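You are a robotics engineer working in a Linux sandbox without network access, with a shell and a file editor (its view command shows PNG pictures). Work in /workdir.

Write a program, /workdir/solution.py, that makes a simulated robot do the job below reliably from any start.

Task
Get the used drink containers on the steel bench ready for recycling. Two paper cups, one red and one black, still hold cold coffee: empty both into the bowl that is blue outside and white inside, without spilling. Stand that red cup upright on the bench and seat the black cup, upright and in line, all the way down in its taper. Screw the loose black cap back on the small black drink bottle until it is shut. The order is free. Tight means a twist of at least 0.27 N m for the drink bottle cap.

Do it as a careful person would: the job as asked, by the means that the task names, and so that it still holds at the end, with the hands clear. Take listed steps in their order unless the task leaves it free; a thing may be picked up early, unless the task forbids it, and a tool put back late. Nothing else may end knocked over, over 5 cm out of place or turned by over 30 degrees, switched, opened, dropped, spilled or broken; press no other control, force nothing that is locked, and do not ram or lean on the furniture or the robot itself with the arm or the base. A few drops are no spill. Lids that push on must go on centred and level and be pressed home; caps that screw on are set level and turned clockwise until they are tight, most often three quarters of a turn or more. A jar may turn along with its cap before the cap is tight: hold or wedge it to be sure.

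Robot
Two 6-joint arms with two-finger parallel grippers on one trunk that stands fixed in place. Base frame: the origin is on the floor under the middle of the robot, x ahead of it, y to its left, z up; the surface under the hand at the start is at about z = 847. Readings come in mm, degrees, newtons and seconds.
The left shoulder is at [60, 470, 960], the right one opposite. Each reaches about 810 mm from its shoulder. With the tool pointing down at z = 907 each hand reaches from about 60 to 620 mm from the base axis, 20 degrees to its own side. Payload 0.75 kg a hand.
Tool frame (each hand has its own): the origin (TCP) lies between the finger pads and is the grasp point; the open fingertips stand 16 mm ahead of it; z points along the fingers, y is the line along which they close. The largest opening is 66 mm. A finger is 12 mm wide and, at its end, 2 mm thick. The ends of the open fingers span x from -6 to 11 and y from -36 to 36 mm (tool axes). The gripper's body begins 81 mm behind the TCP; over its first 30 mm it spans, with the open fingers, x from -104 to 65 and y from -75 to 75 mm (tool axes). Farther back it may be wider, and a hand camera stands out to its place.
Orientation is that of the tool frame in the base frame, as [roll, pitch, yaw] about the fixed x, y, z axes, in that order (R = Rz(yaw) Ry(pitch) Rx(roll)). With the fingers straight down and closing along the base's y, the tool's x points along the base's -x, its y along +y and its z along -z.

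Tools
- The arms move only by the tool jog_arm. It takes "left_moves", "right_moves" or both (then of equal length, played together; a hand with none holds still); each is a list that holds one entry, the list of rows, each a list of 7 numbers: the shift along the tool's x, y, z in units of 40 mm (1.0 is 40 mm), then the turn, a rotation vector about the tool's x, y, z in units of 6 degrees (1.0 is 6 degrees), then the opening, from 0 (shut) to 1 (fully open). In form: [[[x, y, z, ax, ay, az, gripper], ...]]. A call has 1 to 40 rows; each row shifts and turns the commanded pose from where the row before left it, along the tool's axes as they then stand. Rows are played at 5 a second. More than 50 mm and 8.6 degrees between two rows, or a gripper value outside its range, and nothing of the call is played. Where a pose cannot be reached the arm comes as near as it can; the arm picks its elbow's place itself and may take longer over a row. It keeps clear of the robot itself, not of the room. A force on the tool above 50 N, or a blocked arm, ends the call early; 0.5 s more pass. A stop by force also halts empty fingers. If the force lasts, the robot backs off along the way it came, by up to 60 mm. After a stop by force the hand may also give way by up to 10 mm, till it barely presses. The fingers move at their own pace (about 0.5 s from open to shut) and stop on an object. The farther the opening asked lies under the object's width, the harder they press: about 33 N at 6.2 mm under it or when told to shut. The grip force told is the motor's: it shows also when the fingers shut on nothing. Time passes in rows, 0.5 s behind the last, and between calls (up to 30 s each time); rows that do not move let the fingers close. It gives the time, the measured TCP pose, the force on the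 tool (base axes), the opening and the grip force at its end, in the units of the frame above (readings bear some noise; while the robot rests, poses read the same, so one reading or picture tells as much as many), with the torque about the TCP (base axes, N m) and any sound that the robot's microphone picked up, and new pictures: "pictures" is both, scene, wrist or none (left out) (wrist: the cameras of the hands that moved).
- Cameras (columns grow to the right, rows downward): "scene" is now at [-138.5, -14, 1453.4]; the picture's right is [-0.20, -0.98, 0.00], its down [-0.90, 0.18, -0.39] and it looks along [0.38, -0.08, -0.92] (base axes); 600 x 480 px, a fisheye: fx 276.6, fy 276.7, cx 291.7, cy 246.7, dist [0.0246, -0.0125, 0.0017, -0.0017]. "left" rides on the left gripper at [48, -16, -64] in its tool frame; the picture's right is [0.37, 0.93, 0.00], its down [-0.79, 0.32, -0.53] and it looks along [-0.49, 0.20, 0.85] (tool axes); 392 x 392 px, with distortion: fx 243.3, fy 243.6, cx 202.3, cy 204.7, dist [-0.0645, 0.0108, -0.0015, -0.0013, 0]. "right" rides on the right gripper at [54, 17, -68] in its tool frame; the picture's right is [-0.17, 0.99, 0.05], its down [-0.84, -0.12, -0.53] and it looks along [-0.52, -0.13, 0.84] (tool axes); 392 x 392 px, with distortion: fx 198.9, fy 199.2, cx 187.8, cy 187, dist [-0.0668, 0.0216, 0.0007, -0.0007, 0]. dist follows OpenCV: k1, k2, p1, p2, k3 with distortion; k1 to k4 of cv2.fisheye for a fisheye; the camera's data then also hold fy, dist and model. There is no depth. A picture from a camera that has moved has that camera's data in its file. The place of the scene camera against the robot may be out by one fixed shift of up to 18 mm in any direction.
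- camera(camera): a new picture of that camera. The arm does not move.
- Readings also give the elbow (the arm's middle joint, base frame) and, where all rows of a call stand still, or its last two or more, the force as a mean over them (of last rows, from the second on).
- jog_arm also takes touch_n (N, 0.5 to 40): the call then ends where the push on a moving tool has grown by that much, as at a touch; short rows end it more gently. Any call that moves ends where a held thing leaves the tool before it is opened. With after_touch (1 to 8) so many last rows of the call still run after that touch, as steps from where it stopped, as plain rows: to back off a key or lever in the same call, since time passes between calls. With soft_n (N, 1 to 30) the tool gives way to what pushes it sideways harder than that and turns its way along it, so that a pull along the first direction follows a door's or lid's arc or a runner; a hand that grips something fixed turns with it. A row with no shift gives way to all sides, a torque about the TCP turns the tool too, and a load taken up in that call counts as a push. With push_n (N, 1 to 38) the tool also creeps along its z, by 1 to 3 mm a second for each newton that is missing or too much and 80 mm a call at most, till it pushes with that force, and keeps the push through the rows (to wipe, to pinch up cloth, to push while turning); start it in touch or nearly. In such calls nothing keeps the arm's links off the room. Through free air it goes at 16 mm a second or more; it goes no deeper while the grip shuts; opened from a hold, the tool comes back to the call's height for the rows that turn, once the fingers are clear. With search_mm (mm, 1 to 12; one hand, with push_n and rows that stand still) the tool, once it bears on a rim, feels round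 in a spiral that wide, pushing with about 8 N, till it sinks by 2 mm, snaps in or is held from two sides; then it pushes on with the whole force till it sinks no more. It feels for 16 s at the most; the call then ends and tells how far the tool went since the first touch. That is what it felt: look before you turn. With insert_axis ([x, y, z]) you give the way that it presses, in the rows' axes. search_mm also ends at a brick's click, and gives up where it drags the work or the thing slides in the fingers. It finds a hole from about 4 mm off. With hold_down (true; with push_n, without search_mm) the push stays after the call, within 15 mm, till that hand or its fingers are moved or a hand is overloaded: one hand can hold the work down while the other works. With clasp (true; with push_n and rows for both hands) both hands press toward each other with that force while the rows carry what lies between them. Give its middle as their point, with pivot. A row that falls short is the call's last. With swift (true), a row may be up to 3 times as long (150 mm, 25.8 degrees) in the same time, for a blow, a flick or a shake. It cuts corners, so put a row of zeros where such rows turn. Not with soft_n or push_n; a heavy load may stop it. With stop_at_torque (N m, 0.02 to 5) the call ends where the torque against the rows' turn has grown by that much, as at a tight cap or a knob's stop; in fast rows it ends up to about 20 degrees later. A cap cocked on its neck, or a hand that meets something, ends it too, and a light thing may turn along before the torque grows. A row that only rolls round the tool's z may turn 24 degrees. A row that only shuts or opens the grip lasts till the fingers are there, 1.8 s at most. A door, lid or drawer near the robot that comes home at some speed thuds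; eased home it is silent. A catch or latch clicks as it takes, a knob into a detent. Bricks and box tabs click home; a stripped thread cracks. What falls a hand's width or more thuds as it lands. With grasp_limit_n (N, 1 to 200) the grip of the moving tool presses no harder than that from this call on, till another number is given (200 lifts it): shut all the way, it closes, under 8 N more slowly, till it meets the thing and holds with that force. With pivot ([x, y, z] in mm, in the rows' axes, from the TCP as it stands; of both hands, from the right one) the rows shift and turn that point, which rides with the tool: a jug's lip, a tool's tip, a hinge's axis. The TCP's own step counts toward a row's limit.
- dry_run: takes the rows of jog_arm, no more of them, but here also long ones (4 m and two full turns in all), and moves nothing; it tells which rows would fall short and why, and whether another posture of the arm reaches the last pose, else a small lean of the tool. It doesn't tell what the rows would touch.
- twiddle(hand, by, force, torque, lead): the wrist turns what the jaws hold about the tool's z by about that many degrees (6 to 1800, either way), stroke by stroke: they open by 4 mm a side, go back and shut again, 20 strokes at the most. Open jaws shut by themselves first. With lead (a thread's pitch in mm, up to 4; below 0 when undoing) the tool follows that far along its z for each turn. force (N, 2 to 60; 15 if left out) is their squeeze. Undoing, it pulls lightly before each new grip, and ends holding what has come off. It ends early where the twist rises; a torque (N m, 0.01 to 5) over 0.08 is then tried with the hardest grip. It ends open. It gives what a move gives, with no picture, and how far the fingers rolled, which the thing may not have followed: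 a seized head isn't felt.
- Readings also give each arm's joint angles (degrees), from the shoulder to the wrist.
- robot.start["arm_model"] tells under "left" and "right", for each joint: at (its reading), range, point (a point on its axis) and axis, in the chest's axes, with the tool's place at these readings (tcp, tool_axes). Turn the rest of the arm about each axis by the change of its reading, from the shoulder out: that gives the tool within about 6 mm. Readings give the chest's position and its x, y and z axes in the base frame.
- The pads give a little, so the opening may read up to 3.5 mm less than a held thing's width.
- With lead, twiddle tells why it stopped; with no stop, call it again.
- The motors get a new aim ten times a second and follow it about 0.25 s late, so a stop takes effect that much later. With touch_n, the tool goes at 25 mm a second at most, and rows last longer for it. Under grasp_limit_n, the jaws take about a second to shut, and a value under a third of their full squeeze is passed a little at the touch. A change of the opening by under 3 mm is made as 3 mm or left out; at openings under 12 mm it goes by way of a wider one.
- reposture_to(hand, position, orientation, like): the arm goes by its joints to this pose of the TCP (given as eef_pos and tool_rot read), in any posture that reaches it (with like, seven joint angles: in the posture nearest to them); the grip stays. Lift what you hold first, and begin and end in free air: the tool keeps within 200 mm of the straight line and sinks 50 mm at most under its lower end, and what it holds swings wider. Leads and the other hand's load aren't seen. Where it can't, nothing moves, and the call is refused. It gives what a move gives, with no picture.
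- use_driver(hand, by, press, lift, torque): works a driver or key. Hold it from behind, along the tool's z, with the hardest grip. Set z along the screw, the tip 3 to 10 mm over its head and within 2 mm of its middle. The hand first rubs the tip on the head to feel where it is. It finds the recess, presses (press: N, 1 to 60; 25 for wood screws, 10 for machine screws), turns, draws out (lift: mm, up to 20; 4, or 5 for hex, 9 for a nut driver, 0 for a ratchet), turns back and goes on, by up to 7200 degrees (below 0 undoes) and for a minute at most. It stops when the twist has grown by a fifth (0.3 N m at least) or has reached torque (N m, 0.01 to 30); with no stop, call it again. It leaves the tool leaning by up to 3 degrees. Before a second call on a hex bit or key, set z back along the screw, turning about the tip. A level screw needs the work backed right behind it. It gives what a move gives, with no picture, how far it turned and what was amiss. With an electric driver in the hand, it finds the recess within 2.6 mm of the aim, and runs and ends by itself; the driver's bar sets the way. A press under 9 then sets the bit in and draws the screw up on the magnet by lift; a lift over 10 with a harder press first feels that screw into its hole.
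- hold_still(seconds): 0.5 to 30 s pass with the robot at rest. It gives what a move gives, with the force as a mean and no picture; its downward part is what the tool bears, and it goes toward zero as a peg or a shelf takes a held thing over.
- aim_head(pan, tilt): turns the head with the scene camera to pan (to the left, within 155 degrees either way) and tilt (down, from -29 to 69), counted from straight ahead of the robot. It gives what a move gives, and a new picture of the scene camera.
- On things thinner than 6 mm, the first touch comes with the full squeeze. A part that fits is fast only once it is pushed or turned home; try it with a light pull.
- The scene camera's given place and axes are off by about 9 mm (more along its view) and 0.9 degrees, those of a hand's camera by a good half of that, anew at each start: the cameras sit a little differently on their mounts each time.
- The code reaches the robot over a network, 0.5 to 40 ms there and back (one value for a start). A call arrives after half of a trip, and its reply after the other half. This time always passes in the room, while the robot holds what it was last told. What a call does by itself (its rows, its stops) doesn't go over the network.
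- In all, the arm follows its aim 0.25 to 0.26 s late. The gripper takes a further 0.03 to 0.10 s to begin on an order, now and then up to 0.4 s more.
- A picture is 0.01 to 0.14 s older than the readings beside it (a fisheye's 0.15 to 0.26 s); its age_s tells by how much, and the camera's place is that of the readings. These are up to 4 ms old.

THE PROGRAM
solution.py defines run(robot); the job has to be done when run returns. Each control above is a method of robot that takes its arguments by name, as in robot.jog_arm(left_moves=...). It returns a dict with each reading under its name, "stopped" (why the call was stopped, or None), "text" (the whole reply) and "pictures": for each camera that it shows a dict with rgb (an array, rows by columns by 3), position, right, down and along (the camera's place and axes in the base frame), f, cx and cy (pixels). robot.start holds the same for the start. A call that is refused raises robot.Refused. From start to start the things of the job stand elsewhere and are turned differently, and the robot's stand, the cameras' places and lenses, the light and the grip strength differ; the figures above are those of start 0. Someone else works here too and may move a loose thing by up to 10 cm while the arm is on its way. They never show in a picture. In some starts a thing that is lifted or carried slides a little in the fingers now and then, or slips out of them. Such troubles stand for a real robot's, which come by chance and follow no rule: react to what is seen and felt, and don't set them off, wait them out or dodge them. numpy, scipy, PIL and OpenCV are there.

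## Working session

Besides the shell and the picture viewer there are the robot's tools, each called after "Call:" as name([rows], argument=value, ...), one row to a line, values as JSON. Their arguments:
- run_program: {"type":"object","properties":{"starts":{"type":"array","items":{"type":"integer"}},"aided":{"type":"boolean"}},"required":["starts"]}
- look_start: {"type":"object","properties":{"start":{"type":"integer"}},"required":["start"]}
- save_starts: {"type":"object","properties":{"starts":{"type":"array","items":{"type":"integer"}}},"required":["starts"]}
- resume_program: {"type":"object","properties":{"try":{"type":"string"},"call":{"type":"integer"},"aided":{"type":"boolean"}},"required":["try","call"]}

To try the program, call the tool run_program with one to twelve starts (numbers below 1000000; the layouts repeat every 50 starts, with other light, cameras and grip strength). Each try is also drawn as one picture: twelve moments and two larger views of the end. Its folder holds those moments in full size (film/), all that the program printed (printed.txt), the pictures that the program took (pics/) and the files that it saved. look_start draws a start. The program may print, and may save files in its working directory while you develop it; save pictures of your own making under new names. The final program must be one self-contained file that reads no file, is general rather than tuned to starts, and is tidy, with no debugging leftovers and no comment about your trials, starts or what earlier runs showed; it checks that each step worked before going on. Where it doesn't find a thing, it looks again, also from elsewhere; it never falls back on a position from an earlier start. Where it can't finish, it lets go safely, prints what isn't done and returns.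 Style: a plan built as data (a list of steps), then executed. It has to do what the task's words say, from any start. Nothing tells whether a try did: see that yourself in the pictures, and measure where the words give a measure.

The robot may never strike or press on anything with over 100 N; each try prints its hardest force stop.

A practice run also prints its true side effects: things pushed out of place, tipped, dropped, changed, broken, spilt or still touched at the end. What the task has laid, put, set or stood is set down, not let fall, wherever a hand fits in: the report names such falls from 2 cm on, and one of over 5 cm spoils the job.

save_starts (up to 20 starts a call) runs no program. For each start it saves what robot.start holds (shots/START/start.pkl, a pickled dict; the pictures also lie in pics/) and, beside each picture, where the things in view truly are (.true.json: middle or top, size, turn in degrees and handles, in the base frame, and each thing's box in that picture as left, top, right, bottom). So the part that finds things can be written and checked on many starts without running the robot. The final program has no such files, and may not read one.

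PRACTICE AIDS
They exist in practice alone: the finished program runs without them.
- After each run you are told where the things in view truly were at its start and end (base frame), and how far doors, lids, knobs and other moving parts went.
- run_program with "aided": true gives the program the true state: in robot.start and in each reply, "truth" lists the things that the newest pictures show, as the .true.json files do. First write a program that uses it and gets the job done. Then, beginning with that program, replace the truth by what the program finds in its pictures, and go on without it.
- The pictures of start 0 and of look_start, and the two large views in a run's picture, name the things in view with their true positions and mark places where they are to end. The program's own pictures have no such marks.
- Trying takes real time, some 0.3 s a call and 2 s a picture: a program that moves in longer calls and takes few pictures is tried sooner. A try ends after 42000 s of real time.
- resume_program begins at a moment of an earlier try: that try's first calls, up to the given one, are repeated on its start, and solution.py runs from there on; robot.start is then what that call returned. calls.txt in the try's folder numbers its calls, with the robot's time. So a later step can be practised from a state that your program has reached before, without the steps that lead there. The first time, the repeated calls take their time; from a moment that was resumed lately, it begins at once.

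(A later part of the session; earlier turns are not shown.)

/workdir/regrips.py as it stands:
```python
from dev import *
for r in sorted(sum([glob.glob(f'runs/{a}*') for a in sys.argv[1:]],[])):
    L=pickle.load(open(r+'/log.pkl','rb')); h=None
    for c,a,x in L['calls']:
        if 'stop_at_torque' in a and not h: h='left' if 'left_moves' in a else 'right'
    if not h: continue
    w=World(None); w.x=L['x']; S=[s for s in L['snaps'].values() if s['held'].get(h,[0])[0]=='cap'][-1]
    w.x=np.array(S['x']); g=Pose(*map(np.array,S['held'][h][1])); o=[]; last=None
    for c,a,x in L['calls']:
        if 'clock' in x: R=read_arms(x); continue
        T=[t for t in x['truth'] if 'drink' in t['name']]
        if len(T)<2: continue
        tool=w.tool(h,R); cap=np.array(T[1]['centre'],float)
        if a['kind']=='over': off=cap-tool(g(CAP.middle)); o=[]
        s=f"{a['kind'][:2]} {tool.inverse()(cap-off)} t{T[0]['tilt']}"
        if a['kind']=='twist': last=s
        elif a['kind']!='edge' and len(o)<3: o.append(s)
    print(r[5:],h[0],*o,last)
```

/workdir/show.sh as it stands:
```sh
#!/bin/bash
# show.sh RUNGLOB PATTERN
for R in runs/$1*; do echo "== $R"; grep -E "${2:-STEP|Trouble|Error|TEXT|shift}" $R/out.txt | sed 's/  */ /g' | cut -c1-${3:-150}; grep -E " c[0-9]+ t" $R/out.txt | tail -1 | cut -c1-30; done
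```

```bash
cd /workdir && ./show.sh 041 "stroke|twist|regrip|turned|Trouble|TEXT" 200 | head -150; python3 regrips.py 041
```

```text
== runs/041_start26
 turned 5.36 v34 TRUE cap-bottle [ 1.0 0.0 80.0] yaw 106.0 155.0 tilt 0 1 est err [-3.2 -5.9 -0.0]
 regrip v35 TRUE cap-bottle [ 1.0 0.0 80.0] yaw 105.0 155.0 tilt 0 0 est err [ 1.4 -2.1 -0.0]
 c120 t170 w243/14 r 40r {'stop_at_torque': 0.09} z1023.2 F [ 0.7 -0.1 4.1] gap 29.20 32.40 stopped in row 34 (right hand): the torque grew by the amount asked; the commanded pose is now the measured 
 stroke 62.70 -0.01 v36 TRUE cap-bottle [-1.0 -2.0 78.0] yaw 92.0 -63.0 tilt 1 2 est err [-2.6 -5.1 -0.0]
 twist 64.60 0.09 29.20 v37 TRUE cap-bottle [ 0.0 -2.0 78.0] yaw 87.0 -64.0 tilt 1 3 est err [-1.6 -5.1 -0.0]
 twist 66.60 0.10 29.20 v38 TRUE cap-bottle [ 0.0 -2.0 78.0] yaw 87.0 -66.0 tilt 1 3 est err [-1.6 -5.1 -0.0]
 twist 68.70 0.05 29.20 v39 TRUE cap-bottle [ 0.0 -2.0 78.0] yaw 87.0 -68.0 tilt 1 3 est err [-1.6 -5.1 -0.0]
 twist 70.40 0.09 29.20 v40 TRUE cap-bottle [-1.0 -2.0 78.0] yaw 87.0 -70.0 tilt 1 3 est err [-2.6 -5.1 -0.0]
 twist 72.50 0.12 29.20 v41 TRUE cap-bottle [ 0.0 -2.0 78.0] yaw 87.0 -72.0 tilt 1 4 est err [-2.6 -5.1 -0.0]
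 twist 73.40 0.44 29.20 v42 TRUE cap-bottle [-1.0 -2.0 78.0] yaw 87.0 -73.0 tilt 1 3 est err [-2.6 -5.1 -0.0]
  c144 t196 w283/14 reposture_
== runs/041_start34
 turned 6.33 v34 TRUE cap-bottle [ 1.0 0.0 80.0] yaw -21.0 123.0 tilt 0 1 est err [ 4.8 -3.7 -1.5]
 regrip v35 TRUE cap-bottle [ 0.0 0.0 80.0] yaw -21.0 122.0 tilt 0 0 est err [ 6.8 3.0 -1.5]
 c126 t177 w263/19 r 40r {'stop_at_torque': 0.09} z1013.0 F [-0.8 -0.9 2.2] gap 29.40 33.30 stopped in row 33 (right hand): the torque grew by the amount asked; the commanded pose is now the measured 
 stroke 64.10 -0.11 v36 TRUE cap-bottle [ 0.0 -1.0 79.0] yaw -29.0 -99.0 tilt 1 1 est err [ 3.8 -1.0 -0.5]
 twist 65.00 0.40 29.50 v37 TRUE cap-bottle [ 1.0 -1.0 78.0] yaw -29.0 -99.0 tilt 1 1 est err [ 3.8 -1.0 -1.5]
 twist 66.50 0.46 29.50 v38 TRUE cap-bottle [ 1.0 0.0 78.0] yaw -29.0 -100.0 tilt 1 1 est err [ 2.8 -1.0 -1.5]
  c142 t199 w295/19 reposture_
== runs/041_start35
 turned 5.98 v41 TRUE cap-bottle [ 0.0 0.0 80.0] yaw -159.0 70.0 tilt 0 1 est err [-0.3 -0.3 2.2]
 regrip v42 TRUE cap-bottle [ 0.0 0.0 80.0] yaw -159.0 70.0 tilt 0 0 est err [5.0 4.4 2.2]
 c139 t209 w318/25 r 40r {'stop_at_torque': 0.09} z1019.5 F [-2.9 -4.2 0.6] gap 29.70 33.80 stopped in row 34 (right hand): the torque grew by the amount asked; the commanded pose is now the measured 
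 stroke 69.80 -0.09 v43 TRUE cap-bottle [ 0.0 -2.0 78.0] yaw -171.0 -155.0 tilt 1 2 est err [4.0 0.4 2.2]
 twist 71.70 0.12 29.70 v44 TRUE cap-bottle [ 0.0 -2.0 78.0] yaw -172.0 -157.0 tilt 1 3 est err [3.0 0.4 2.2]
 twist 72.60 0.41 29.70 v45 TRUE cap-bottle [ 0.0 -2.0 78.0] yaw -172.0 -158.0 tilt 1 4 est err [3.0 0.4 2.2]
 twist 73.70 0.68 29.70 v46 TRUE cap-bottle [ 0.0 -2.0 78.0] yaw -172.0 -159.0 tilt 1 3 est err [3.0 0.4 2.2]
  c157 t233 w351/25 reposture_
== runs/041_start36
 turned 6.51 v34 TRUE cap-bottle [-2.0 -4.0 81.0] yaw -70.0 -161.0 tilt 3 3 est err [-16.1 10.0 0.3]
 regrip v35 TRUE cap-bottle [ 2.0 -2.0 80.0] yaw -73.0 -156.0 tilt 2 2 est err [-15.3 8.1 0.3]
 stroke 122.30 0.02 v36 TRUE cap-bottle [-2.0 1.0 79.0] yaw -98.0 -73.0 tilt 1 1 est err [-15.3 10.1 1.3]
 regrip v37 TRUE cap-bottle [-1.0 -2.0 79.0] yaw -91.0 -67.0 tilt 1 1 est err [-9.3 14.1 1.3]
 c153 t257 w411/54 r 40r {'stop_at_torque': 0.09} z1015.8 F [-5.4 -8.1 0.9] gap 29.30 31.40 stopped in row 8 (right hand): the torque grew by the amount asked; the commanded pose is now the measured o
 stroke -103.50 -0.16 v38 TRUE cap-bottle [-1.0 -2.0 79.0] yaw -93.0 -118.0 tilt 1 2 est err [-10.3 13.1 1.3]
 twist -102.30 0.29 29.30 v39 TRUE cap-bottle [ 0.0 -2.0 78.0] yaw -93.0 -119.0 tilt 1 3 est err [-11.3 12.1 1.3]
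 twist -100.30 0.27 29.30 v40 TRUE cap-bottle [ 0.0 -2.0 78.0] yaw -93.0 -121.0 tilt 1 3 est err [-11.3 12.1 1.3]
 twist -98.70 0.33 29.30 v41 TRUE cap-bottle [ 0.0 -2.0 78.0] yaw -93.0 -123.0 tilt 1 3 est err [-11.3 12.1 1.3]
 twist -97.50 0.60 29.30 v42 TRUE cap-bottle [ 0.0 -2.0 78.0] yaw -93.0 -124.0 tilt 1 3 est err [-11.3 12.1 1.3]
  c173 t283 w449/55 reposture_
== runs/041_start39
 turned 5.06 v34 TRUE cap-bottle [-2.0 -3.0 81.0] yaw 20.0 -122.0 tilt 2 3 est err [-5.3 -3.8 -1.1]
 regrip v35 TRUE cap-bottle [ 0.0 -1.0 80.0] yaw 20.0 -122.0 tilt 1 1 est err [-3.2 -6.5 -1.1]
 stroke 120.70 0.16 v36 TRUE cap-bottle [-1.0 0.0 79.0] yaw 5.0 -38.0 tilt 0 2 est err [ 0.8 -7.5 -0.1]
 regrip v37 TRUE cap-bottle [ 1.0 -1.0 78.0] yaw 4.0 -38.0 tilt 1 1 est err [ 0.8 -5.5 -1.1]
 c151 t234 w356/32 r 40r {'stop_at_torque': 0.09} z1034.3 F [ -8.8 -12.4 -2.9] gap 29.40 33.20 stopped in row 3 (right hand): the torque grew by the amount asked; the commanded pose is now the measure
 stroke -149.90 -0.07 v38 TRUE cap-bottle [ 0.0 -2.0 78.0] yaw -4.0 -42.0 tilt 2 2 est err [ 1.8 -6.5 -1.1]
 twist -147.70 0.08 29.40 v39 TRUE cap-bottle [ 1.0 -2.0 78.0] yaw -4.0 -45.0 tilt 1 3 est err [ 1.8 -7.5 -1.1]
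 twist -146.50 0.20 29.40 v40 TRUE cap-bottle [ 1.0 -2.0 78.0] yaw -4.0 -46.0 tilt 1 3 est err [ 1.8 -7.5 -1.1]
 twist -145.50 0.53 29.40 v41 TRUE cap-bottle [ 1.0 -2.0 78.0] yaw -4.0 -47.0 tilt 1 3 est err [ 1.8 -7.5 -1.1]
  c169 t260 w389/32 reposture_
== runs/041_start53
 turned 5.66 v43 TRUE cap-bottle [-1.0 -1.0 80.0] yaw -177.0 -106.0 tilt 1 2 est err [ 6.5 5.0 -1.8]
 regrip v44 TRUE cap-bottle [ 1.0 0.0 80.0] yaw -177.0 -106.0 tilt 1 1 est err [ 9.7 -0.5 -2.8]
 stroke 120.00 0.17 v45 TRUE cap-bottle [-1.0 -1.0 78.0] yaw 127.0 -21.0 tilt 1 2 est err [ 8.7 -0.5 -1.8]
 regrip v46 TRUE cap-bottle [ 0.0 0.0 78.0] yaw 125.0 -22.0 tilt 0 0 est err [10.7 2.5 -3.8]
 c179 t258 w379/30 r 40r {'stop_at_torque': 0.09} z1031.3 F [2.0 3.5 6.2] gap 29.30 33.00 stopped in row 3 (right hand): the torque grew by the amount asked; the commanded pose is now the measured one
 stroke -143.90 -0.21 v47 TRUE cap-bottle [ 0.0 -1.0 78.0] yaw 119.0 -31.0 tilt 1 2 est err [10.7 1.5 -1.8]
 twist -142.90 0.27 29.30 v48 TRUE cap-bottle [ 0.0 -1.0 78.0] yaw 119.0 -32.0 tilt 0 2 est err [ 9.7 0.5 -1.8]
 twist -141.00 0.24 29.30 v49 TRUE cap-bottle [ 0.0 -1.0 78.0] yaw 119.0 -34.0 tilt 0 2 est err [ 9.7 0.5 -1.8]
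 twist -139.90 0.59 29.30 v50 TRUE cap-bottle [ 0.0 -1.0 78.0] yaw 119.0 -35.0 tilt 0 2 est err [ 9.7 0.5 -1.8]
  c197 t283 w413/30 reposture_
== runs/041_start56
 c43 t71 w119/21 r 1r z872.1 F [2.8 1.4 4.6] gap 48.70 2.40 stopped in row 1 (right hand): the force on the tool passed its limit at 50 N (the readings are from after the stop); the commanded pose is 
 c44 t72 w120/21 r 1r z872.4 F [13.3 4.1 3.2] gap 48.70 0.10 TEXT stops so far: 1, the hardest at 50 N
 c45 t72 w121/21 r 1r z872.5 F [ -2.0 -12.9 8.7] gap 48.10 0.10 TEXT stops so far: 1, the hardest at 50 N
 c46 t73 w122/21 r 1r z872.4 F [ 0.4 -6.2 7.8] gap 47.80 0.10 TEXT stops so far: 1, the hardest at 50 N
 c47 t74 w123/21 r 1r z872.2 F [ -7.2 -10.8 4.7] gap 47.30 0.00 TEXT stops so far: 1, the hardest at 50 N
 c48 t76 w125/21 r 2r {'grasp_limit_n': 18} z871.9 F [-1.9 -6.5 11.8] gap 29.90 15.70 TEXT stops so far: 1, the hardest at 50 N
 c49 t77 w128/21 r 5r z880.8 F [ -2.2 -2.0 -10.1] gap 29.90 15.80 TEXT stops so far: 1, the hardest at 50 N
 c52 t80 w133/21 r 9r z892.5 F [14.0 9.6 -5.3] gap 29.90 16.50 TEXT stops so far: 1, the hardest at 50 N
 c55 t82 w138/21 r 6r z879.1 F [2.9 2.2 5.5] gap 29.90 15.90 TEXT stops so far: 1, the hardest at 50 N
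 c56 t82 w139/21 r 1r z876.7 F [2.7 1.9 4.7] gap 29.90 15.90 TEXT stops so far: 1, the hardest at 50 N
 c57 t83 w140/21 r 1r z874.3 F [3.7 4.0 3.1] gap 29.90 15.90 TEXT stops so far: 1, the hardest at 50 N
 c58 t84 w141/21 r 1r z871.7 F [2.8 2.2 6.4] gap 29.90 16.30 TEXT stops so far: 1, the hardest at 50 N
 c59 t85 w143/21 r 2r z871.6 F [5.8 2.6 9.8] gap 29.90 16.20 TEXT stops so far: 1, the hardest at 50 N
 c60 t86 w144/21 r 1r z871.8 F [5.9 3.7 7.3] gap 29.90 16.10 TEXT stops so far: 1, the hardest at 50 N
 c61 t87 w145/21 r 2r z871.8 F [6.7 3.5 7.0] gap 47.60 0.00 TEXT stops so far: 1, the hardest at 50 N
 c62 t89 w147/21 r 8r z936.5 F [ -2.2 0.3 -10.3] gap 47.80 0.10 TEXT stops so far: 1, the hardest at 50 N
 c64 t93 w151/21 r 18r z1153.6 F [-0.6 1.4 -9.7] gap 47.80 0.00 TEXT stops so far: 1, the hardest at 50 N
 c65 t94 w153/21 reposture_to r 0r {'hand': 'right', 'position': [283.9, -480.9, 1153.6], 'like': [-2.097001355101757, -22.936195450458186, 0.0, 94.7183981499268, -0.8138493391967986, 107.855656936145
 c66 t95 w153/21 r 2r z1153.7 F [ 0.9 -1.0 6.2] gap 47.80 0.10 TEXT stops so far: 1, the hardest at 50 N
 c67 t99 w157/21 r 17r z1020.6 F [-15.6 -15.4 -8.1] gap 47.80 0.10 TEXT stops so far: 1, the hardest at 50 N
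 c69 t100 w160/21 r 5r z946.1 F [3.0 3.6 6.6] gap 47.80 0.10 TEXT stops so far: 1, the hardest at 50 N
 c71 t103 w162/21 r 10r z908.9 F [3.7 3.7 6.5] gap 47.80 0.00 TEXT stops so far: 1, the hardest at 50 N
 c73 t106 w165/21 r 10r z872.0 F [4.2 4.5 8.1] gap 47.80 0.30 TEXT stops so far: 1, the hardest at 50 N
 c75 t106 w167/21 r 1r z872.1 F [15.3 15.6 -2.0] gap 47.80 0.00 TEXT stops so far: 1, the hardest at 50 N
 c76 t107 w168/21 r 1r z871.9 F [10.3 9.7 -3.6] gap 47.80 0.10 TEXT stops so far: 1, the hardest at 50 N
 c77 t108 w168/21 r 1r z872.8 F [12.6 12.4 -3.6] gap 47.80 0.20 TEXT stops so far: 1, the hardest at 50 N
 c78 t109 w169/21 r 1r z872.8 F [12.9 11.2 -3.2] gap 47.80 0.10 TEXT stops so far: 1, the hardest at 50 N
 c79 t109 w170/21 r 1r z874.7 F [16.6 14.1 -1.7] gap 47.80 0.00 TEXT stops so far: 1, the hardest at 50 N
 c80 t110 w170/21 r 1r z873.3 F [-14.3 -11.5 -0.1] gap 47.80 0.00 TEXT stops so far: 1, the hardest at 50 N
 c81 t111 w171/21 r 1r z872.8 F [-11.6 -11.4 -0.8] gap 47.80 0.00 TEXT stops so far: 1, the hardest at 50 N
 c82 t112 w172/21 r 1r z871.8 F [-11.4 -9.6 0.1] gap 47.80 0.30 TEXT stops so far: 1, the hardest at 50 N
 c83 t112 w173/21 r 1r z871.7 F [-8.0 -4.3 2.1] gap 47.80 0.40 TEXT stops so far: 1, the hardest at 50 N
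 c84 t114 w175/21 r 2r {'grasp_limit_n': 18} z871.8 F [-2.4 -1.3 4.9] gap 29.60 15.20 TEXT stops so far: 1, the hardest at 50 N
 c85 t116 w177/21 r 5r z881.9 F [-2.2 -0.9 -9.6] gap 29.60 15.50 TEXT stops so far: 1, the hardest at 50 N
 c87 t125 w190/22 r 40r z1071.3 F [6.7 7.2 0.2] gap 29.60 15.70 TEXT stops so far: 1, the hardest at 50 N
 c88 t129 w196/22 r 17r z1055.9 F [15.1 24.1 11.2] gap 29.60 15.60 TEXT stops so far: 1, the hardest at 50 N
 c89 t130 w197/22 l 2r z1158.3 F [-0.6 0.3 -1.5] gap 66.10 0.10 TEXT stops so far: 1, the hardest at 50 N
 c90 t135 w204/22 l 23r z956.8 F [ 4.0 17.0 2.3] gap 66.10 0.10 TEXT stops so far: 1, the hardest at 50 N
 c92 t137 w207/22 l 6r z949.3 F [-1.6 -0.3 5.8] gap 66.10 0.00 TEXT stops so far: 1, the hardest at 50 N
 c94 t139 w211/22 l 9r z943.3 F [-2.4 18.1 3.4] gap 66.10 0.00 TEXT stops so far: 1, the hardest at 50 N
 c95 t140 w212/22 l 1r z942.1 F [-0.5 -3.0 4.5] gap 66.10 0.00 TEXT stops so far: 1, the hardest at 50 N
 c96 t141 w213/22 l 1r z942.1 F [ 0.4 -18.9 -7.5] gap 66.10 0.00 TEXT stops so far: 1, the hardest at 50 N
 c97 t141 w214/22 l 1r z941.9 F [ 1.3 -15.6 -7.3] gap 66.10 0.00 TEXT stops so far: 1, the hardest at 50 N
 c98 t142 w215/22 l 1r z942.0 F [ 2.4 -19.4 -8.2] gap 66.10 0.10 TEXT stops so far: 1, the hardest at 50 N
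 c99 t143 w216/22 l 1r z942.6 F [ 1.2 -15.0 -7.0] gap 66.10 0.10 TEXT stops so far: 1, the hardest at 50 N
 c101 t145 w220/22 l 10r z937.6 F [-3.9 18.3 3.7] gap 66.10 0.10 TEXT stops so far: 1, the hardest at 50 N
 c102 t146 w221/22 l 1r z937.3 F [-3.2 17.7 4.0] gap 66.10 0.20 TEXT stops so far: 1, the hardest at 50 N
 c104 t147 w223/22 l 1r z937.2 F [ 3.3 -15.0 -5.6] gap 66.10 0.10 TEXT stops so far: 1, the hardest at 50 N
 c105 t149 w226/22 l 2r {'grasp_limit_n': 7} z937.3 F [ 2.7 -19.1 -1.3] gap 45.50 4.10 TEXT stops so far: 1, the hardest at 50 N
 c107 t150 w229/22 r 5r z1041.8 F [-14.3 -24.7 -11.8] gap 29.60 15.60 TEXT stops so far: 1, the hardest at 50 N
 c109 t151 w232/22 r 1r z1043.6 F [15.8 25.8 10.5] gap 29.60 15.20 TEXT stops so far: 1, the hardest at 50 N
 c111 t153 w236/22 r 7r z1038.7 F [13.9 23.2 8.5] gap 29.60 15.80 TEXT stops so far: 1, the hardest at 50 N
 c112 t154 w237/22 r 1r z1038.7 F [ 9.1 14.5 2.8] gap 29.60 15.50 TEXT stops so far: 1, the hardest at 50 N
 c113 t155 w238/22 r 1r z1038.7 F [ 9.7 14.5 3.0] gap 29.60 15.90 TEXT stops so far: 1, the hardest at 50 N
 c114 t155 w240/22 r 1r z1038.7 F [ 8.8 13.4 2.9] gap 29.60 15.20 TEXT stops so far: 1, the hardest at 50 N
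 c115 t156 w241/22 r 1r z1038.7 F [ 8.4 13.6 3.3] gap 29.60 15.30 TEXT stops so far: 1, the hardest at 50 N
 c116 t157 w242/22 r 1r z1038.7 F [ 9.0 14.4 4.1] gap 29.60 15.40 TEXT stops so far: 1, the hardest at 50 N
 c117 t158 w243/22 r 1r z1038.7 F [ 8.1 13.9 4.1] gap 29.60 15.50 TEXT stops so far: 1, the hardest at 50 N
 c118 t158 w245/22 r 1r z1038.7 F [ 8.7 14.6 3.8] gap 29.60 15.10 TEXT stops so far: 1, the hardest at 50 N
 c119 t159 w246/22 r 1r z1038.7 F [ 9.2 14.6 3.2] gap 29.60 15.40 TEXT stops so far: 1, the hardest at 50 N
 c121 t160 w248/22 r 1r z1036.5 F [13.3 22.6 8.1] gap 29.60 15.00 TEXT stops so far: 1, the hardest at 50 N
 c122 t161 w249/22 r 1r z1031.7 F [14.1 24.3 8.0] gap 29.60 15.10 TEXT stops so far: 1, the hardest at 50 N
 c123 t161 w251/22 r 1r z1029.4 F [13.3 21.1 7.5] gap 29.60 15.50 TEXT stops so far: 1, the hardest at 50 N
 c124 t162 w252/22 r 1r z1028.9 F [13.0 20.7 10.0] gap 29.60 15.60 TEXT stops so far: 1, the hardest at 50 N
 c125 t163 w253/22 r 2r z1028.4 F [ 9.3 15.5 21.6] gap 29.60 15.20 TEXT stops so far: 1, the hardest at 50 N
 c126 t164 w255/22 r 2r z1028.4 F [ 8.3 14.9 23.7] gap 29.60 15.60 TEXT stops so far: 1, the hardest at 50 N
 c127 t165 w256/22 r 1r z1028.4 F [12.4 21.7 8.3] gap 29.60 15.70 TEXT stops so far: 1, the hardest at 50 N
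 c129 t166 w259/22 l 2r z938.0 F [ 2.6 -14.1 -6.0] gap 56.30 0.10 TEXT stops so far: 1, the hardest at 50 N
 c130 t170 w266/22 r 20r {'stop_at_torque': 0.15} z1028.0 F [12.6 21.2 9.5] gap 29.60 15.60 TEXT stops so far: 1, the hardest at 50 N
 turned 4.13 v34 TRUE cap-bottle [-1.0 -2.0 80.0] yaw 118.0 -120.0 tilt 2 2 est err [ 7.4 0.3 -2.6]
 c132 t171 w268/22 r 2r z1027.7 F [10.3 18.9 7.5] gap 43.80 0.10 TEXT stops so far: 1, the hardest at 50 N
 c133 t172 w269/22 l 2r {'grasp_limit_n': 7} z938.1 F [ 3.5 -13.9 -6.5] gap 56.30 0.10 TEXT stops so far: 1, the hardest at 50 N
 c134 t181 w281/22 r 39r z1026.4 F [ 3.3 6.0 -1.9] gap 43.80 0.00 TEXT stops so far: 1, the hardest at 50 N
 c135 t181 w282/22 r 1r z1028.1 F [-11.2 -19.8 -10.0] gap 43.80 0.00 TEXT stops so far: 1, the hardest at 50 N
 c136 t182 w284/22 r 2r {'grasp_limit_n': 30} z1027.8 F [-11.1 -18.9 -3.0] gap 29.30 33.10 TEXT stops so far: 1, the hardest at 50 N
 regrip v35 TRUE cap-bottle [-2.0 -1.0 81.0] yaw 118.0 -120.0 tilt 2 1 est err [ 6.9 4.0 -1.6]
 c138 t184 w287/22 r 4r z1027.0 F [ 7.6 13.4 27.4] gap 29.30 33.10 TEXT stops so far: 1, the hardest at 50 N
 c139 t192 w302/23 r 40r {'stop_at_torque': 0.09} z1025.3 F [-4.0 -6.1 -0.5] gap 29.30 32.50 stopped in row 38 (right hand): the torque grew by the amount asked; the commanded pose is now the measured
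 stroke 96.80 -0.05 v36 TRUE cap-bottle [-1.0 0.0 78.0] yaw 101.0 -12.0 tilt 0 2 est err [ 6.9 6.0 -1.6]
 c141 t194 w305/23 l 2r {'grasp_limit_n': 22} z938.0 F [-0.9 5.8 1.1] gap 41.80 17.60 TEXT stops so far: 1, the hardest at 50 N
 c142 t195 w307/23 r 4r z1024.9 F [ 6.3 8.3 26.7] gap 29.30 32.40 TEXT stops so far: 1, the hardest at 50 N
 c143 t196 w309/23 r 1r z1024.9 F [ 0.4 1.5 20.6] gap 29.30 33.10 TEXT stops so far: 1, the hardest at 50 N
 twist 97.50 0.47 29.30 v37 TRUE cap-bottle [-1.0 0.0 78.0] yaw 101.0 -13.0 tilt 0 3 est err [ 5.9 6.0 -1.6]
 c145 t197 w312/23 r 4r z1025.2 F [-12.6 -18.5 -2.3] gap 29.30 33.00 TEXT stops so far: 1, the hardest at 50 N
 c146 t198 w314/23 r 2r z1024.9 F [ -8.2 -13.6 -5.8] gap 48.40 0.00 TEXT stops so far: 1, the hardest at 50 N
 c147 t200 w316/23 r 5r z1060.0 F [ -6.7 -11.6 -10.3] gap 48.40 0.20 TEXT stops so far: 1, the hardest at 50 N
041_start26 r ov [ 2.3 -0.2 12.8] t0 tu [ 1.1 -0.2 12.1] t0 re [ 0.7  0.6 10.8] t0 tw [ 2.1 -0.9 10.4] t1
041_start34 r ov [ 1.0 -0.1 12.2] t0 tu [ 0.3  0.2 11.8] t0 re [ 1.2  0.7 11.9] t0 tw [ 0.8 -0.6  9.4] t1
041_start35 r ov [ 0.7 -0.0 12.4] t0 tu [ 0.7  0.3 13.1] t0 re [ 2.2  0.6 13.1] t0 tw [ 1.7 -0.6 12.2] t1
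041_start36 r ov [ 1.3 -0.7 13.0] t1 tu [-0.4  0.6 12.1] t3 re [ 8.0  1.1 10.5] t2 tw [-0.9  0.8 14.9] t1
041_start39 r ov [ 0.7 -0.1 12.5] t0 tu [-0.1  0.2 11.9] t2 re [ 7.3  0.7 12.7] t1 tw [ 2.5  0.0 13.8] t1
041_start53 r ov [-0.4 -0.3 11.9] t0 tu [-0.2 -0.1 12.1] t1 re [ 6.0 -0.4 12.4] t1 tw [ 2.5  0.3 13.5] t0
041_start56 r ov [ 1.4 -0.2 11.2] t0 tu [ 1.3 -0.3 10.5] t2 re [ 3.3 -0.4 10.3] t2 tw [ 4.1 -0.5 10.5] t0
041_start61 l ov [ 1.9  0.2 10.3] t0 tu [ 0.1 -0.5 10.3] t0 re [1.6 0.4 9.6] t1 tw [ 3.2 -1.3  8.0] t0
041_start77 r ov [ 1.9 -0.0 10.7] t0 tu [ 0.1 -0.4 10.8] t1 re [ 4.5  0.5 10.4] t0 tw [ 5.0 -0.6  9.3] t0
041_start81 r ov [ 1.3 -0.0 12.8] t0 tu [ 0.5 -0.7 12.5] t3 re [ 4.4  0.3 13.4] t0 tw [ 2.8  0.2 14.0] t0
041_start82 r ov [ 1.7 -0.4 11.4] t0 tu [ 1.3  0.3 11.5] t1 re [ 7.6  0.0 10.6] t0 tw [ 3.6  0.3 12.2] t1
```

```bash
cd /workdir && cat src/h_bottle.py src/i_plan.py
```

```text
# ---------------------------------------------------------------- the bottle

WRIST_END = 155.0
OVER_MOUTH = 22.0
THREAD_PITCH = 2.8
CAP_AXIS = X * 2.5
BEARING_DOWN = 20.0
LOOSE_HOLD = 56.0
FIRM_TWIST, ENOUGH_TWIST = 0.42, 0.33
NEAR_ENOUGH = 150.0


def over_neck(hand, grip, bottle, height, beyond=0.0):
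    """The upright tool pose with the cap's lower edge this high over the bottle's foot, and so far beyond it."""
    R = tool_axes(heading_of(bottle - shoulder(hand)), 90)
    return Pose(bottle + Z * height + CAP.middle - R @ (grip(CAP.middle) + X * beyond), R)


def capping_cost(world, hand, bottle):
    """The cost for a hand to turn the cap on a bottle at this place, while the other steadies it."""
    poses = [over_neck(hand, SCREWING_GRIP, bottle, BOTTLE.height + height) for height in (-10, OVER_MOUTH)]
    planner = Planner(world, hand, ["bottle"])
    turning = planner.cost(*poses)
    if turning == np.inf or planner.joints([over_neck(hand, SCREWING_GRIP, bottle, BOTTLE.height, 30)]) is None:
        return np.inf
    return turning + cheapest(ways_to(Planner(world, OTHER[hand], ["bottle", "cap"]), STEADYING_GRIP, bottle))[0]


@dataclass
class Capping:
    """The hand that turns the cap, and where bottle and cap are to stand before that."""
    hand: str
    bottle: Shift
    cap: Shift

    def costs(self, world):
        costs = [capping_cost(world, self.hand, self.bottle.spot)]
        for shift in (self.bottle, self.cap):
            costs.append(0 if world.has_room(shift.name, shift.spot) else np.inf)
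            if shift.hand:
                costs += [reach_cost(world, shift.hand, shift.name, shift.grip, place) for place in (None, shift.spot)]
            world = world.imagined({shift.name: shift.spot})
        return costs + [reach_cost(world, self.hand, "cap", SCREWING_GRIP)]


def plan_cap_shift(rig, world, hand):
    return plan_shift(rig, world, "cap", functools.partial(reach_cost, world, hand, "cap", SCREWING_GRIP))


def plan_capping(rig, world):
    def cap_shift(hand, bottle):
        return plan_cap_shift(rig, world.imagined({"bottle": bottle}), hand)

    def bottle_shift(hand, hindrance):
        return plan_shift(rig, world, "bottle", functools.partial(capping_cost, world, hand), hindrance)

    def plan(_, hand):
        cost, bottle = bottle_shift(hand, lambda spot: cap_shift(hand, spot)[0])
        return cost, bottle and Capping(hand, bottle, cap_shift(hand, bottle.spot)[1])

    rough = [(cap_shift(hand, None)[0] + bottle_shift(hand, lambda spot: 0.0)[0], hand) for hand in HANDS]
    return cheapest_refined(rough, plan)


def meet_at_bottle(rig, hand, grip):
    """Bring one hand over the neck, and grip the bottle with the other."""
    world, holder = rig.world, rig.arms[OTHER[hand]]
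    place = world.place("bottle")
    rig.arms[hand].travel(over_neck(hand, grip, place, BOTTLE.height + OVER_MOUTH))
    held = close_on(rig, holder.hand, "bottle", STEADYING_GRIP)
    world.put("bottle", (holder.pose @ held)(BOTTLE.middle), 2.0)
    if np.linalg.norm(world.place("bottle") - place) > 15:
        rig.arms[hand].travel(over_neck(hand, grip, world.place("bottle"), BOTTLE.height + OVER_MOUTH))


def aim_at_mouth(rig, hand):
    """Look at the bottle's mouth past the cap; gives the tool pose with the cap right over it."""
    world, arm = rig.world, rig.arms[hand]
    grip = check_grip(rig, hand, around=False)
    if angle_between(grip.axis, -Z) > 12:
        raise Trouble("the cap sits askew in the fingers")
    places = []
    for beyond in (30, 24, 36, 20, 16, 12):
        lookout = over_neck(hand, grip, world.place("bottle"), BOTTLE.height + 12, beyond)
        if Planner(world, hand).joints([lookout], LOWEST - 6) is None:
            continue
        arm.slide(lookout, pace=GENTLE)
        place = world.sight_mouth(rig.picture(hand), world.place("bottle"))
        if place is None:
            continue
        for earlier in places:
            if np.linalg.norm(place - earlier) < 2.5:
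                return over_neck(hand, grip, (place + earlier) / 2, BOTTLE.height + 7)
        places.append(place)
    raise Trouble("the bottle's mouth can't be seen")


def start_cap(rig):
    """Set the cap level on the neck, and turn it until the thread has drawn it in."""
    world = rig.world
    rig.locate("bottle", "cap")
    cost, capping = plan_capping(rig, world)
    carry_out(rig, cost, capping and capping.bottle)
    hand = capping.hand
    rig.locate("bottle", "cap")
    carry_out(rig, *plan_cap_shift(rig, world, hand))
    meet_at_bottle(rig, hand, take(rig, hand, "cap", SCREWING_GRIP))
    trace("step", "seating", hand)  # DEV
    seat_cap(rig, hand)


def seat_cap(rig, hand):
    """Lower the cap over the lip, a little aside each time that it rests on it, and give it a first turn.

    The open bottle cracks easily, so it gets room between the other hand's fingers while the cap turns.
    """
    world, arm, holder = rig.world, rig.arms[hand], rig.arms[OTHER[hand]]

    def sunk():
        return world.bench + BOTTLE.height - (arm.pose @ grip).p[2]

    for aside in (0 * X, 0 * X, -X, Y, X, -Y):
        over = aim_at_mouth(rig, hand).shifted(aside)
        grip = world.held[hand][1]
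        arm.move_to(over, within=0.9)
        trace("over", rig)  # DEV
        lower_to_touch(arm, over, 22, lag=6)
        trace("edge", (arm.pose @ grip).p[2] - world.bench, rig)  # DEV
        if sunk() > 2:
            holder.set_gap(LOOSE_HOLD)
            jammed = arm.roll(WRIST_END - arm.wound, grip(CAP.middle), THREAD_PITCH, stop_at_torque=0.15)
            trace("turned", sunk(), rig)  # DEV
            if not jammed and 2 < sunk() < 14:
                del world.held[hand]
                world.put("bottle", (arm.pose @ grip).p, 2.0)
                world.shapes["bottle"] = CAPPED_BOTTLE
                return
            holder.set_gap(NARROWEST["bottle"])
            arm.roll(-20 - arm.wound, grip(CAP.middle), -THREAD_PITCH)
        arm.slide(arm.pose.shifted(Z * (sunk() + 12)))
    raise Trouble("the cap doesn't find the bottle's thread")


def return_to_cap(rig):
    """Steady the bottle, and bring open fingers round the cap that is on it; gives their hand."""
    world = rig.world
    rig.locate("bottle")
    cost, shift, hand = cheapest(
        (*plan_shift(rig, world, "bottle", functools.partial(capping_cost, world, hand)), hand) for hand in HANDS)
    carry_out(rig, cost, shift)
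    arm = rig.arms[hand]
    arm.set_gap(2 * CAP.radius + 18)
    meet_at_bottle(rig, hand, SCREWING_GRIP)
    arm.engaged = "cap"
    arm.move_to(over_neck(hand, SCREWING_GRIP, world.place("bottle"), SEATED_CAP))
    return hand


def twist_home(arm):
    """Turn on in small steps; tells whether the cap got tight."""
    gap, twists = arm.reading.gap, []
    while len(twists) < 15 and max(twists, default=0) < FIRM_TWIST and arm.reading.gap > gap - 1.3:
        arm.roll(2, CAP_AXIS)
        twists.append(arm.reading.twist)
        trace("twist", arm.wound, arm.reading.twist, arm.reading.gap, arm.rig)  # DEV
    return max(twists, default=0) >= FIRM_TWIST or sum(twist > ENOUGH_TWIST for twist in twists) >= 3


def tighten_cap(rig):
    """Turn the cap, with the bottle pushed onto the bench, until the wrist reads well over what counts as tight."""
    hand = next((hand for hand in HANDS if rig.arms[hand].engaged == "cap"), None) or return_to_cap(rig)
    arm, holder = rig.arms[hand], rig.arms[OTHER[hand]]
    centre = flat(rig.world.place("bottle")) + Z * (arm.pose.p[2] - 1)
    for stroke in range(3):
        arm.set_gap(2 * CAP.radius + 14)
        holder.set_gap(NARROWEST["bottle"] if stroke else LOOSE_HOLD, grasp_limit_n=SQUEEZE["bottle"])
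        arm.roll(-WRIST_END - arm.wound, np.zeros(3))
        plumb = swing(arm.pose.axis, -Z) @ arm.pose.R
        arm.move_to(Pose(centre - plumb @ CAP_AXIS, plumb))
        arm.set_gap(0, grasp_limit_n=30)
        trace("regrip", rig)  # DEV
        if abs(arm.reading.gap - 2 * CAP.radius) > 3.5:
            raise Trouble("the fingers missed the cap")
        arm.roll(1, CAP_AXIS, BEARING_DOWN, step=0.25)
        tight = arm.roll(2 * WRIST_END - 35, CAP_AXIS, THREAD_PITCH, step=7, stop_at_torque=0.09)
        trace("stroke", arm.wound, arm.reading.twist, rig)  # DEV
        if tight:
            holder.set_gap(0, grasp_limit_n=22)
            arm.roll(1, CAP_AXIS, BEARING_DOWN, step=0.25)
            tight = twist_home(arm)
        arm.roll(-1, CAP_AXIS, 3 - BEARING_DOWN, step=0.25)
        if tight:
            let_go(rig, hand, back=35)
            let_go(rig, holder.hand)
            return
    raise Trouble("the cap doesn't get tight")


def return_bottle(rig):
    """Bring the bottle back if it had to be moved far."""
    def strayed(spot):
        return np.linalg.norm(flat(spot - rig.homes["bottle"])) / NEAR_ENOUGH

    for hand in HANDS:
        rig.park(hand)
    if strayed(rig.world.place("bottle")) > 1:
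        rig.locate("bottle")
        carry_out(rig, *plan_shift(rig, rig.world, "bottle", lambda spot: strayed(spot) + 5 * (strayed(spot) > 0.9)))


# ---------------------------------------------------------------- the plan

def clear_hands(rig):
    """Let go of what the hands grip, set down what they carry, and park them."""
    for hand in sorted(HANDS, key=lambda hand: (hand in rig.world.held, rig.arms[hand].engaged == "bottle")):
        for _ in range(TRIES):
            try:
                if hand in rig.world.held:
                    put_away(rig, hand)
                elif rig.arms[hand].engaged:
                    let_go(rig, hand)
                rig.park(hand)
                break
            except (Trouble, rig.robot.Refused) as trouble:
                print(f"While clearing the hands: {trouble}")
                trace("Trouble", trouble)  # DEV


def inspect(rig):
    """With the hands clear, see that everything stands and that no coffee is left in the upper cup."""
    def still_unseen(names, views):
        sightings = [rig.study(view) for view in views]
        return [name for name in names if not any(shown.get(name) for shown in sightings)]

    clear_hands(rig)
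    world, overview = rig.world, rig.picture("scene")
    unseen = still_unseen(world.standing, [overview])
    for hand in HANDS:
        if unseen and not rig.arms[hand].engaged:
            unseen = still_unseen(unseen, rig.pictures_from_lookouts(hand))
    if unseen:
        raise Trouble(f"the {min(unseen)} isn't seen to stand as it should")
    if "red cup" in world.standing and world.shows_coffee(overview, "red cup"):
        raise Trouble("coffee is left in the cups")


@dataclass
class Step:
    what: str
    action: object
    arguments: tuple = ()
    after: tuple = ("find the things",)


PLAN = [
    Step("find the things", Rig.survey, after=()),
    Step("empty the red cup", empty_cup, ("red cup",)),
    Step("stand the red cup on the bench", stand_red_cup, after=("empty the red cup",)),
    Step("see that the red cup is empty", check_red_cup, after=("stand the red cup on the bench",)),
    Step("empty the black cup", empty_cup, ("black cup",)),
    Step("put the black cup in the red one", nest_cups, after=("see that the red cup is empty", "empty the black cup")),
    Step("press the black cup home", press_cup_home, after=("put the black cup in the red one",)),
    Step("set the cap on the bottle", start_cap),
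    Step("tighten the cap", tighten_cap, after=("set the cap on the bottle",)),
    Step("stand the bottle near its old place", return_bottle),
    Step("check the result", inspect),
]
TRIES = 6


def attempt(rig, step):
    for _ in range(TRIES):
        trace("step", step.what)  # DEV
        try:
            step.action(rig, *step.arguments)
            return True
        except (Trouble, rig.robot.Refused) as trouble:
            print(f"Trying to {step.what}: {trouble}")
            trace("Trouble", trouble)  # DEV
            clear_hands(rig)
    return False


def run(robot):
    rig, to_do = Rig(robot), [step.what for step in PLAN]
    for step in PLAN:
        if not set(step.after) & set(to_do) and attempt(rig, step):
            to_do.remove(step.what)
    clear_hands(rig)
    print("Not done: " + "; ".join(to_do) if to_do else "All steps are done.")
```

```bash
cd /workdir && sed 's/TEXT stops so far.*//' runs/041_start56/out.txt | sed 's/  */ /g' | awk '/ c33 /,/ c62 /' | cut -c1-190
```

```text
 c33 t64 w111/20 r 1r z872.1 F [-14.4 -24.7 15.7] gap 49.30 4.20 
 settle right [ 1.7 -2.1 1.6] 0.22 [ 0.7 0.8 -0.1 0.5 -0.9 0.3]
 c34 t64 w112/20 r 1r z872.1 F [-14.9 -27.7 17.0] gap 49.30 4.50 
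 settle right [ 1.6 -2.1 1.6] 0.22 [ 0.9 0.9 -0.1 0.5 -1.1 0.3]
 c35 t65 w113/20 r 1r z872.1 F [-13.9 -29.7 21.3] gap 49.60 4.90 
 settle right [ 1.8 -2.0 1.7] 0.27 [ 1.1 1.1 -0.1 0.5 -1.3 0.3]
 c36 t66 w114/20 r 1r z872.1 F [ -4.6 -24.0 23.5] gap 49.90 5.60 
 settle right [ 2.0 -2.0 1.7] 0.36 [ 1.3 1.3 -0.1 0.5 -1.3 0.3]
 c37 t67 w115/20 r 1r z872.1 F [ -9.4 -28.5 26.2] gap 49.90 6.00 
 c38 picture v14 right
 sight v14 right bowl ag 0.92 seen 0.60 chi 1 [ 2.5 0.4 -0.2 0.6 -0.1 -0.0] 
 sight v14 right black cup ag 0.99 seen 0.88 chi 2 [-0.4 1.9 4.5 -2.4 0.3 -0.4] 
 sight v14 right cap ag 0.96 seen 1.00 chi 4 [ 0.1 1.7 -3.5 1.1 -0.3 -0.1] 
 c39 t67 w116/21 r 1r z872.1 F [-17.8 -36.6 22.4] gap 49.90 6.20 
 settle right [ 2.1 -2.4 0.2] 0.24 [ 1.5 1.5 -0.1 0.8 -1.3 0.3]
 c40 t68 w117/21 r 1r z872.2 F [-20.8 -37.4 19.9] gap 49.90 6.30 
 settle right [ 2.0 -2.2 0.3] 0.43 [ 1.5 1.5 -0.2 0.8 -1.3 0.3]
 c41 t69 w118/21 r 1r z872.2 F [-21.1 -37.5 19.7] gap 49.90 5.50 
 settle right [ 2.0 -2.2 0.3] 0.49 [ 1.5 1.5 -0.2 1.1 -1.3 0.3]
 c42 t70 w118/21 r 1r z872.2 F [-21.6 -39.1 20.5] gap 49.90 6.10 
 settle right [ 1.9 -2.0 0.4] 0.60 [ 1.5 1.5 -0.2 1.4 -1.3 0.3]
 c43 t71 w119/21 r 1r z872.1 F [2.8 1.4 4.6] gap 48.70 2.40 stopped in row 1 (right hand): the force on the tool passed its limit at 50 N (the readings are from after the stop); the commande
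 settle right [ 1.6 -1.7 0.4] 0.57 [ 1.5 1.5 -0.2 1.5 -1.3 0.3]
 c44 t72 w120/21 r 1r z872.4 F [13.3 4.1 3.2] gap 48.70 0.10 
 settle right [ 2.3 -0.7 0.7] 0.55 [ 1.5 1.5 -0.1 1.5 -1.5 0.7]
 c45 t72 w121/21 r 1r z872.5 F [ -2.0 -12.9 8.7] gap 48.10 0.10 
 settle right [1.1 5.4 1.0] 1.27 [ 1.5 1.5 -0.1 1.5 -1.4 0.7]
 c46 t73 w122/21 r 1r z872.4 F [ 0.4 -6.2 7.8] gap 47.80 0.10 
 settle right [0.7 6.2 0.9] 1.29 [ 1.4 1.5 -0.1 1.3 -0.8 0.7]
 c47 t74 w123/21 r 1r z872.2 F [ -7.2 -10.8 4.7] gap 47.30 0.00 
 c48 t76 w125/21 r 2r {'grasp_limit_n': 18} z871.9 F [-1.9 -6.5 11.8] gap 29.90 15.70 
 c49 t77 w128/21 r 5r z880.8 F [ -2.2 -2.0 -10.1] gap 29.90 15.80 
 c50 picture v15 right
 sight v15 right cap ag 0.88 seen 0.71 chi -0 [ 0.6 -0.4 -2.1 0.4 -0.6 -0.2] 
 sight v15 right black cup ag 0.97 seen 1.00 chi 2 [ 2.0 1.6 3.3 -2.4 0.3 -0.5] 
 c51 picture v16 scene
 sight v16 scene bowl ag 0.85 seen 1.00 chi 0 [ 0.9 -2.0 -3.9 1.7 0.4 -0.5] 
 sight v16 scene bottle ag 0.97 seen 0.72 chi 0 [ 0.2 0.9 4.3 -0.6 0.0 -0.0] 
 sight v16 scene red cup ag 0.82 seen 1.00 chi 0 [ 0.7 -1.0 -3.5 -0.1 0.1 -0.1] 
 sight v16 scene black cup ag 0.88 seen 1.00 chi 0 [-0.2 0.4 0.9 -1.0 0.2 -0.2] 
 c52 t80 w133/21 r 9r z892.5 F [14.0 9.6 -5.3] gap 29.90 16.50 
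 c53 picture v17 right
 sight v17 right cap ag 0.77 seen 0.71 chi -0 [ 0.4 0.2 -0.9 0.2 0.4 -0.1] 
 sight v17 right bowl ag 0.83 seen 0.60 chi 0 [-1.4 -0.4 -1.4 1.1 -0.1 0.2] 
 sight v17 right black cup ag 0.98 seen 0.59 chi 1 [ 0.6 1.3 2.0 -2.9 0.4 -0.4] 
 c54 picture v18 scene
 sight v18 scene bowl ag 0.86 seen 1.00 chi 0 [ 0.7 -1.8 -3.2 1.7 0.4 -0.4] 
 sight v18 scene bottle ag 0.95 seen 1.00 chi 0 [ 0.2 0.2 2.3 -0.6 -0.0 0.0] 
 sight v18 scene red cup ag 0.81 seen 1.00 chi 0 [ 0.5 -0.8 -2.7 -0.1 0.1 -0.1] 
 sight v18 scene black cup ag 0.88 seen 1.00 chi 0 [-0.2 0.1 0.6 -0.6 -0.0 0.0] 
 c55 t82 w138/21 r 6r z879.1 F [2.9 2.2 5.5] gap 29.90 15.90 
 settle right [-0.3 7.9 5.0] 1.11 [ 0.5 0.8 -0.1 0.3 -0.1 0.4]
 c56 t82 w139/21 r 1r z876.7 F [2.7 1.9 4.7] gap 29.90 15.90 
 settle right [1.4 3.1 2.6] 0.69 [0.0 0.9 0.2 0.1 0.1 0.4]
 c57 t83 w140/21 r 1r z874.3 F [3.7 4.0 3.1] gap 29.90 15.90 
 settle right [-0.0 0.8 0.2] 0.51 [-0.1 0.9 0.5 0.1 0.3 0.4]
 c58 t84 w141/21 r 1r z871.7 F [2.8 2.2 6.4] gap 29.90 16.30 
 touch 4 2.39
 c59 t85 w143/21 r 2r z871.6 F [5.8 2.6 9.8] gap 29.90 16.20 
 touch 7 2.47
 c60 t86 w144/21 r 1r z871.8 F [5.9 3.7 7.3] gap 29.90 16.10 
 c61 t87 w145/21 r 2r z871.8 F [6.7 3.5 7.0] gap 47.60 0.00 
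 c62 t89 w147/21 r 8r z936.5 F [ -2.2 0.3 -10.3] gap 47.80 0.10 
```

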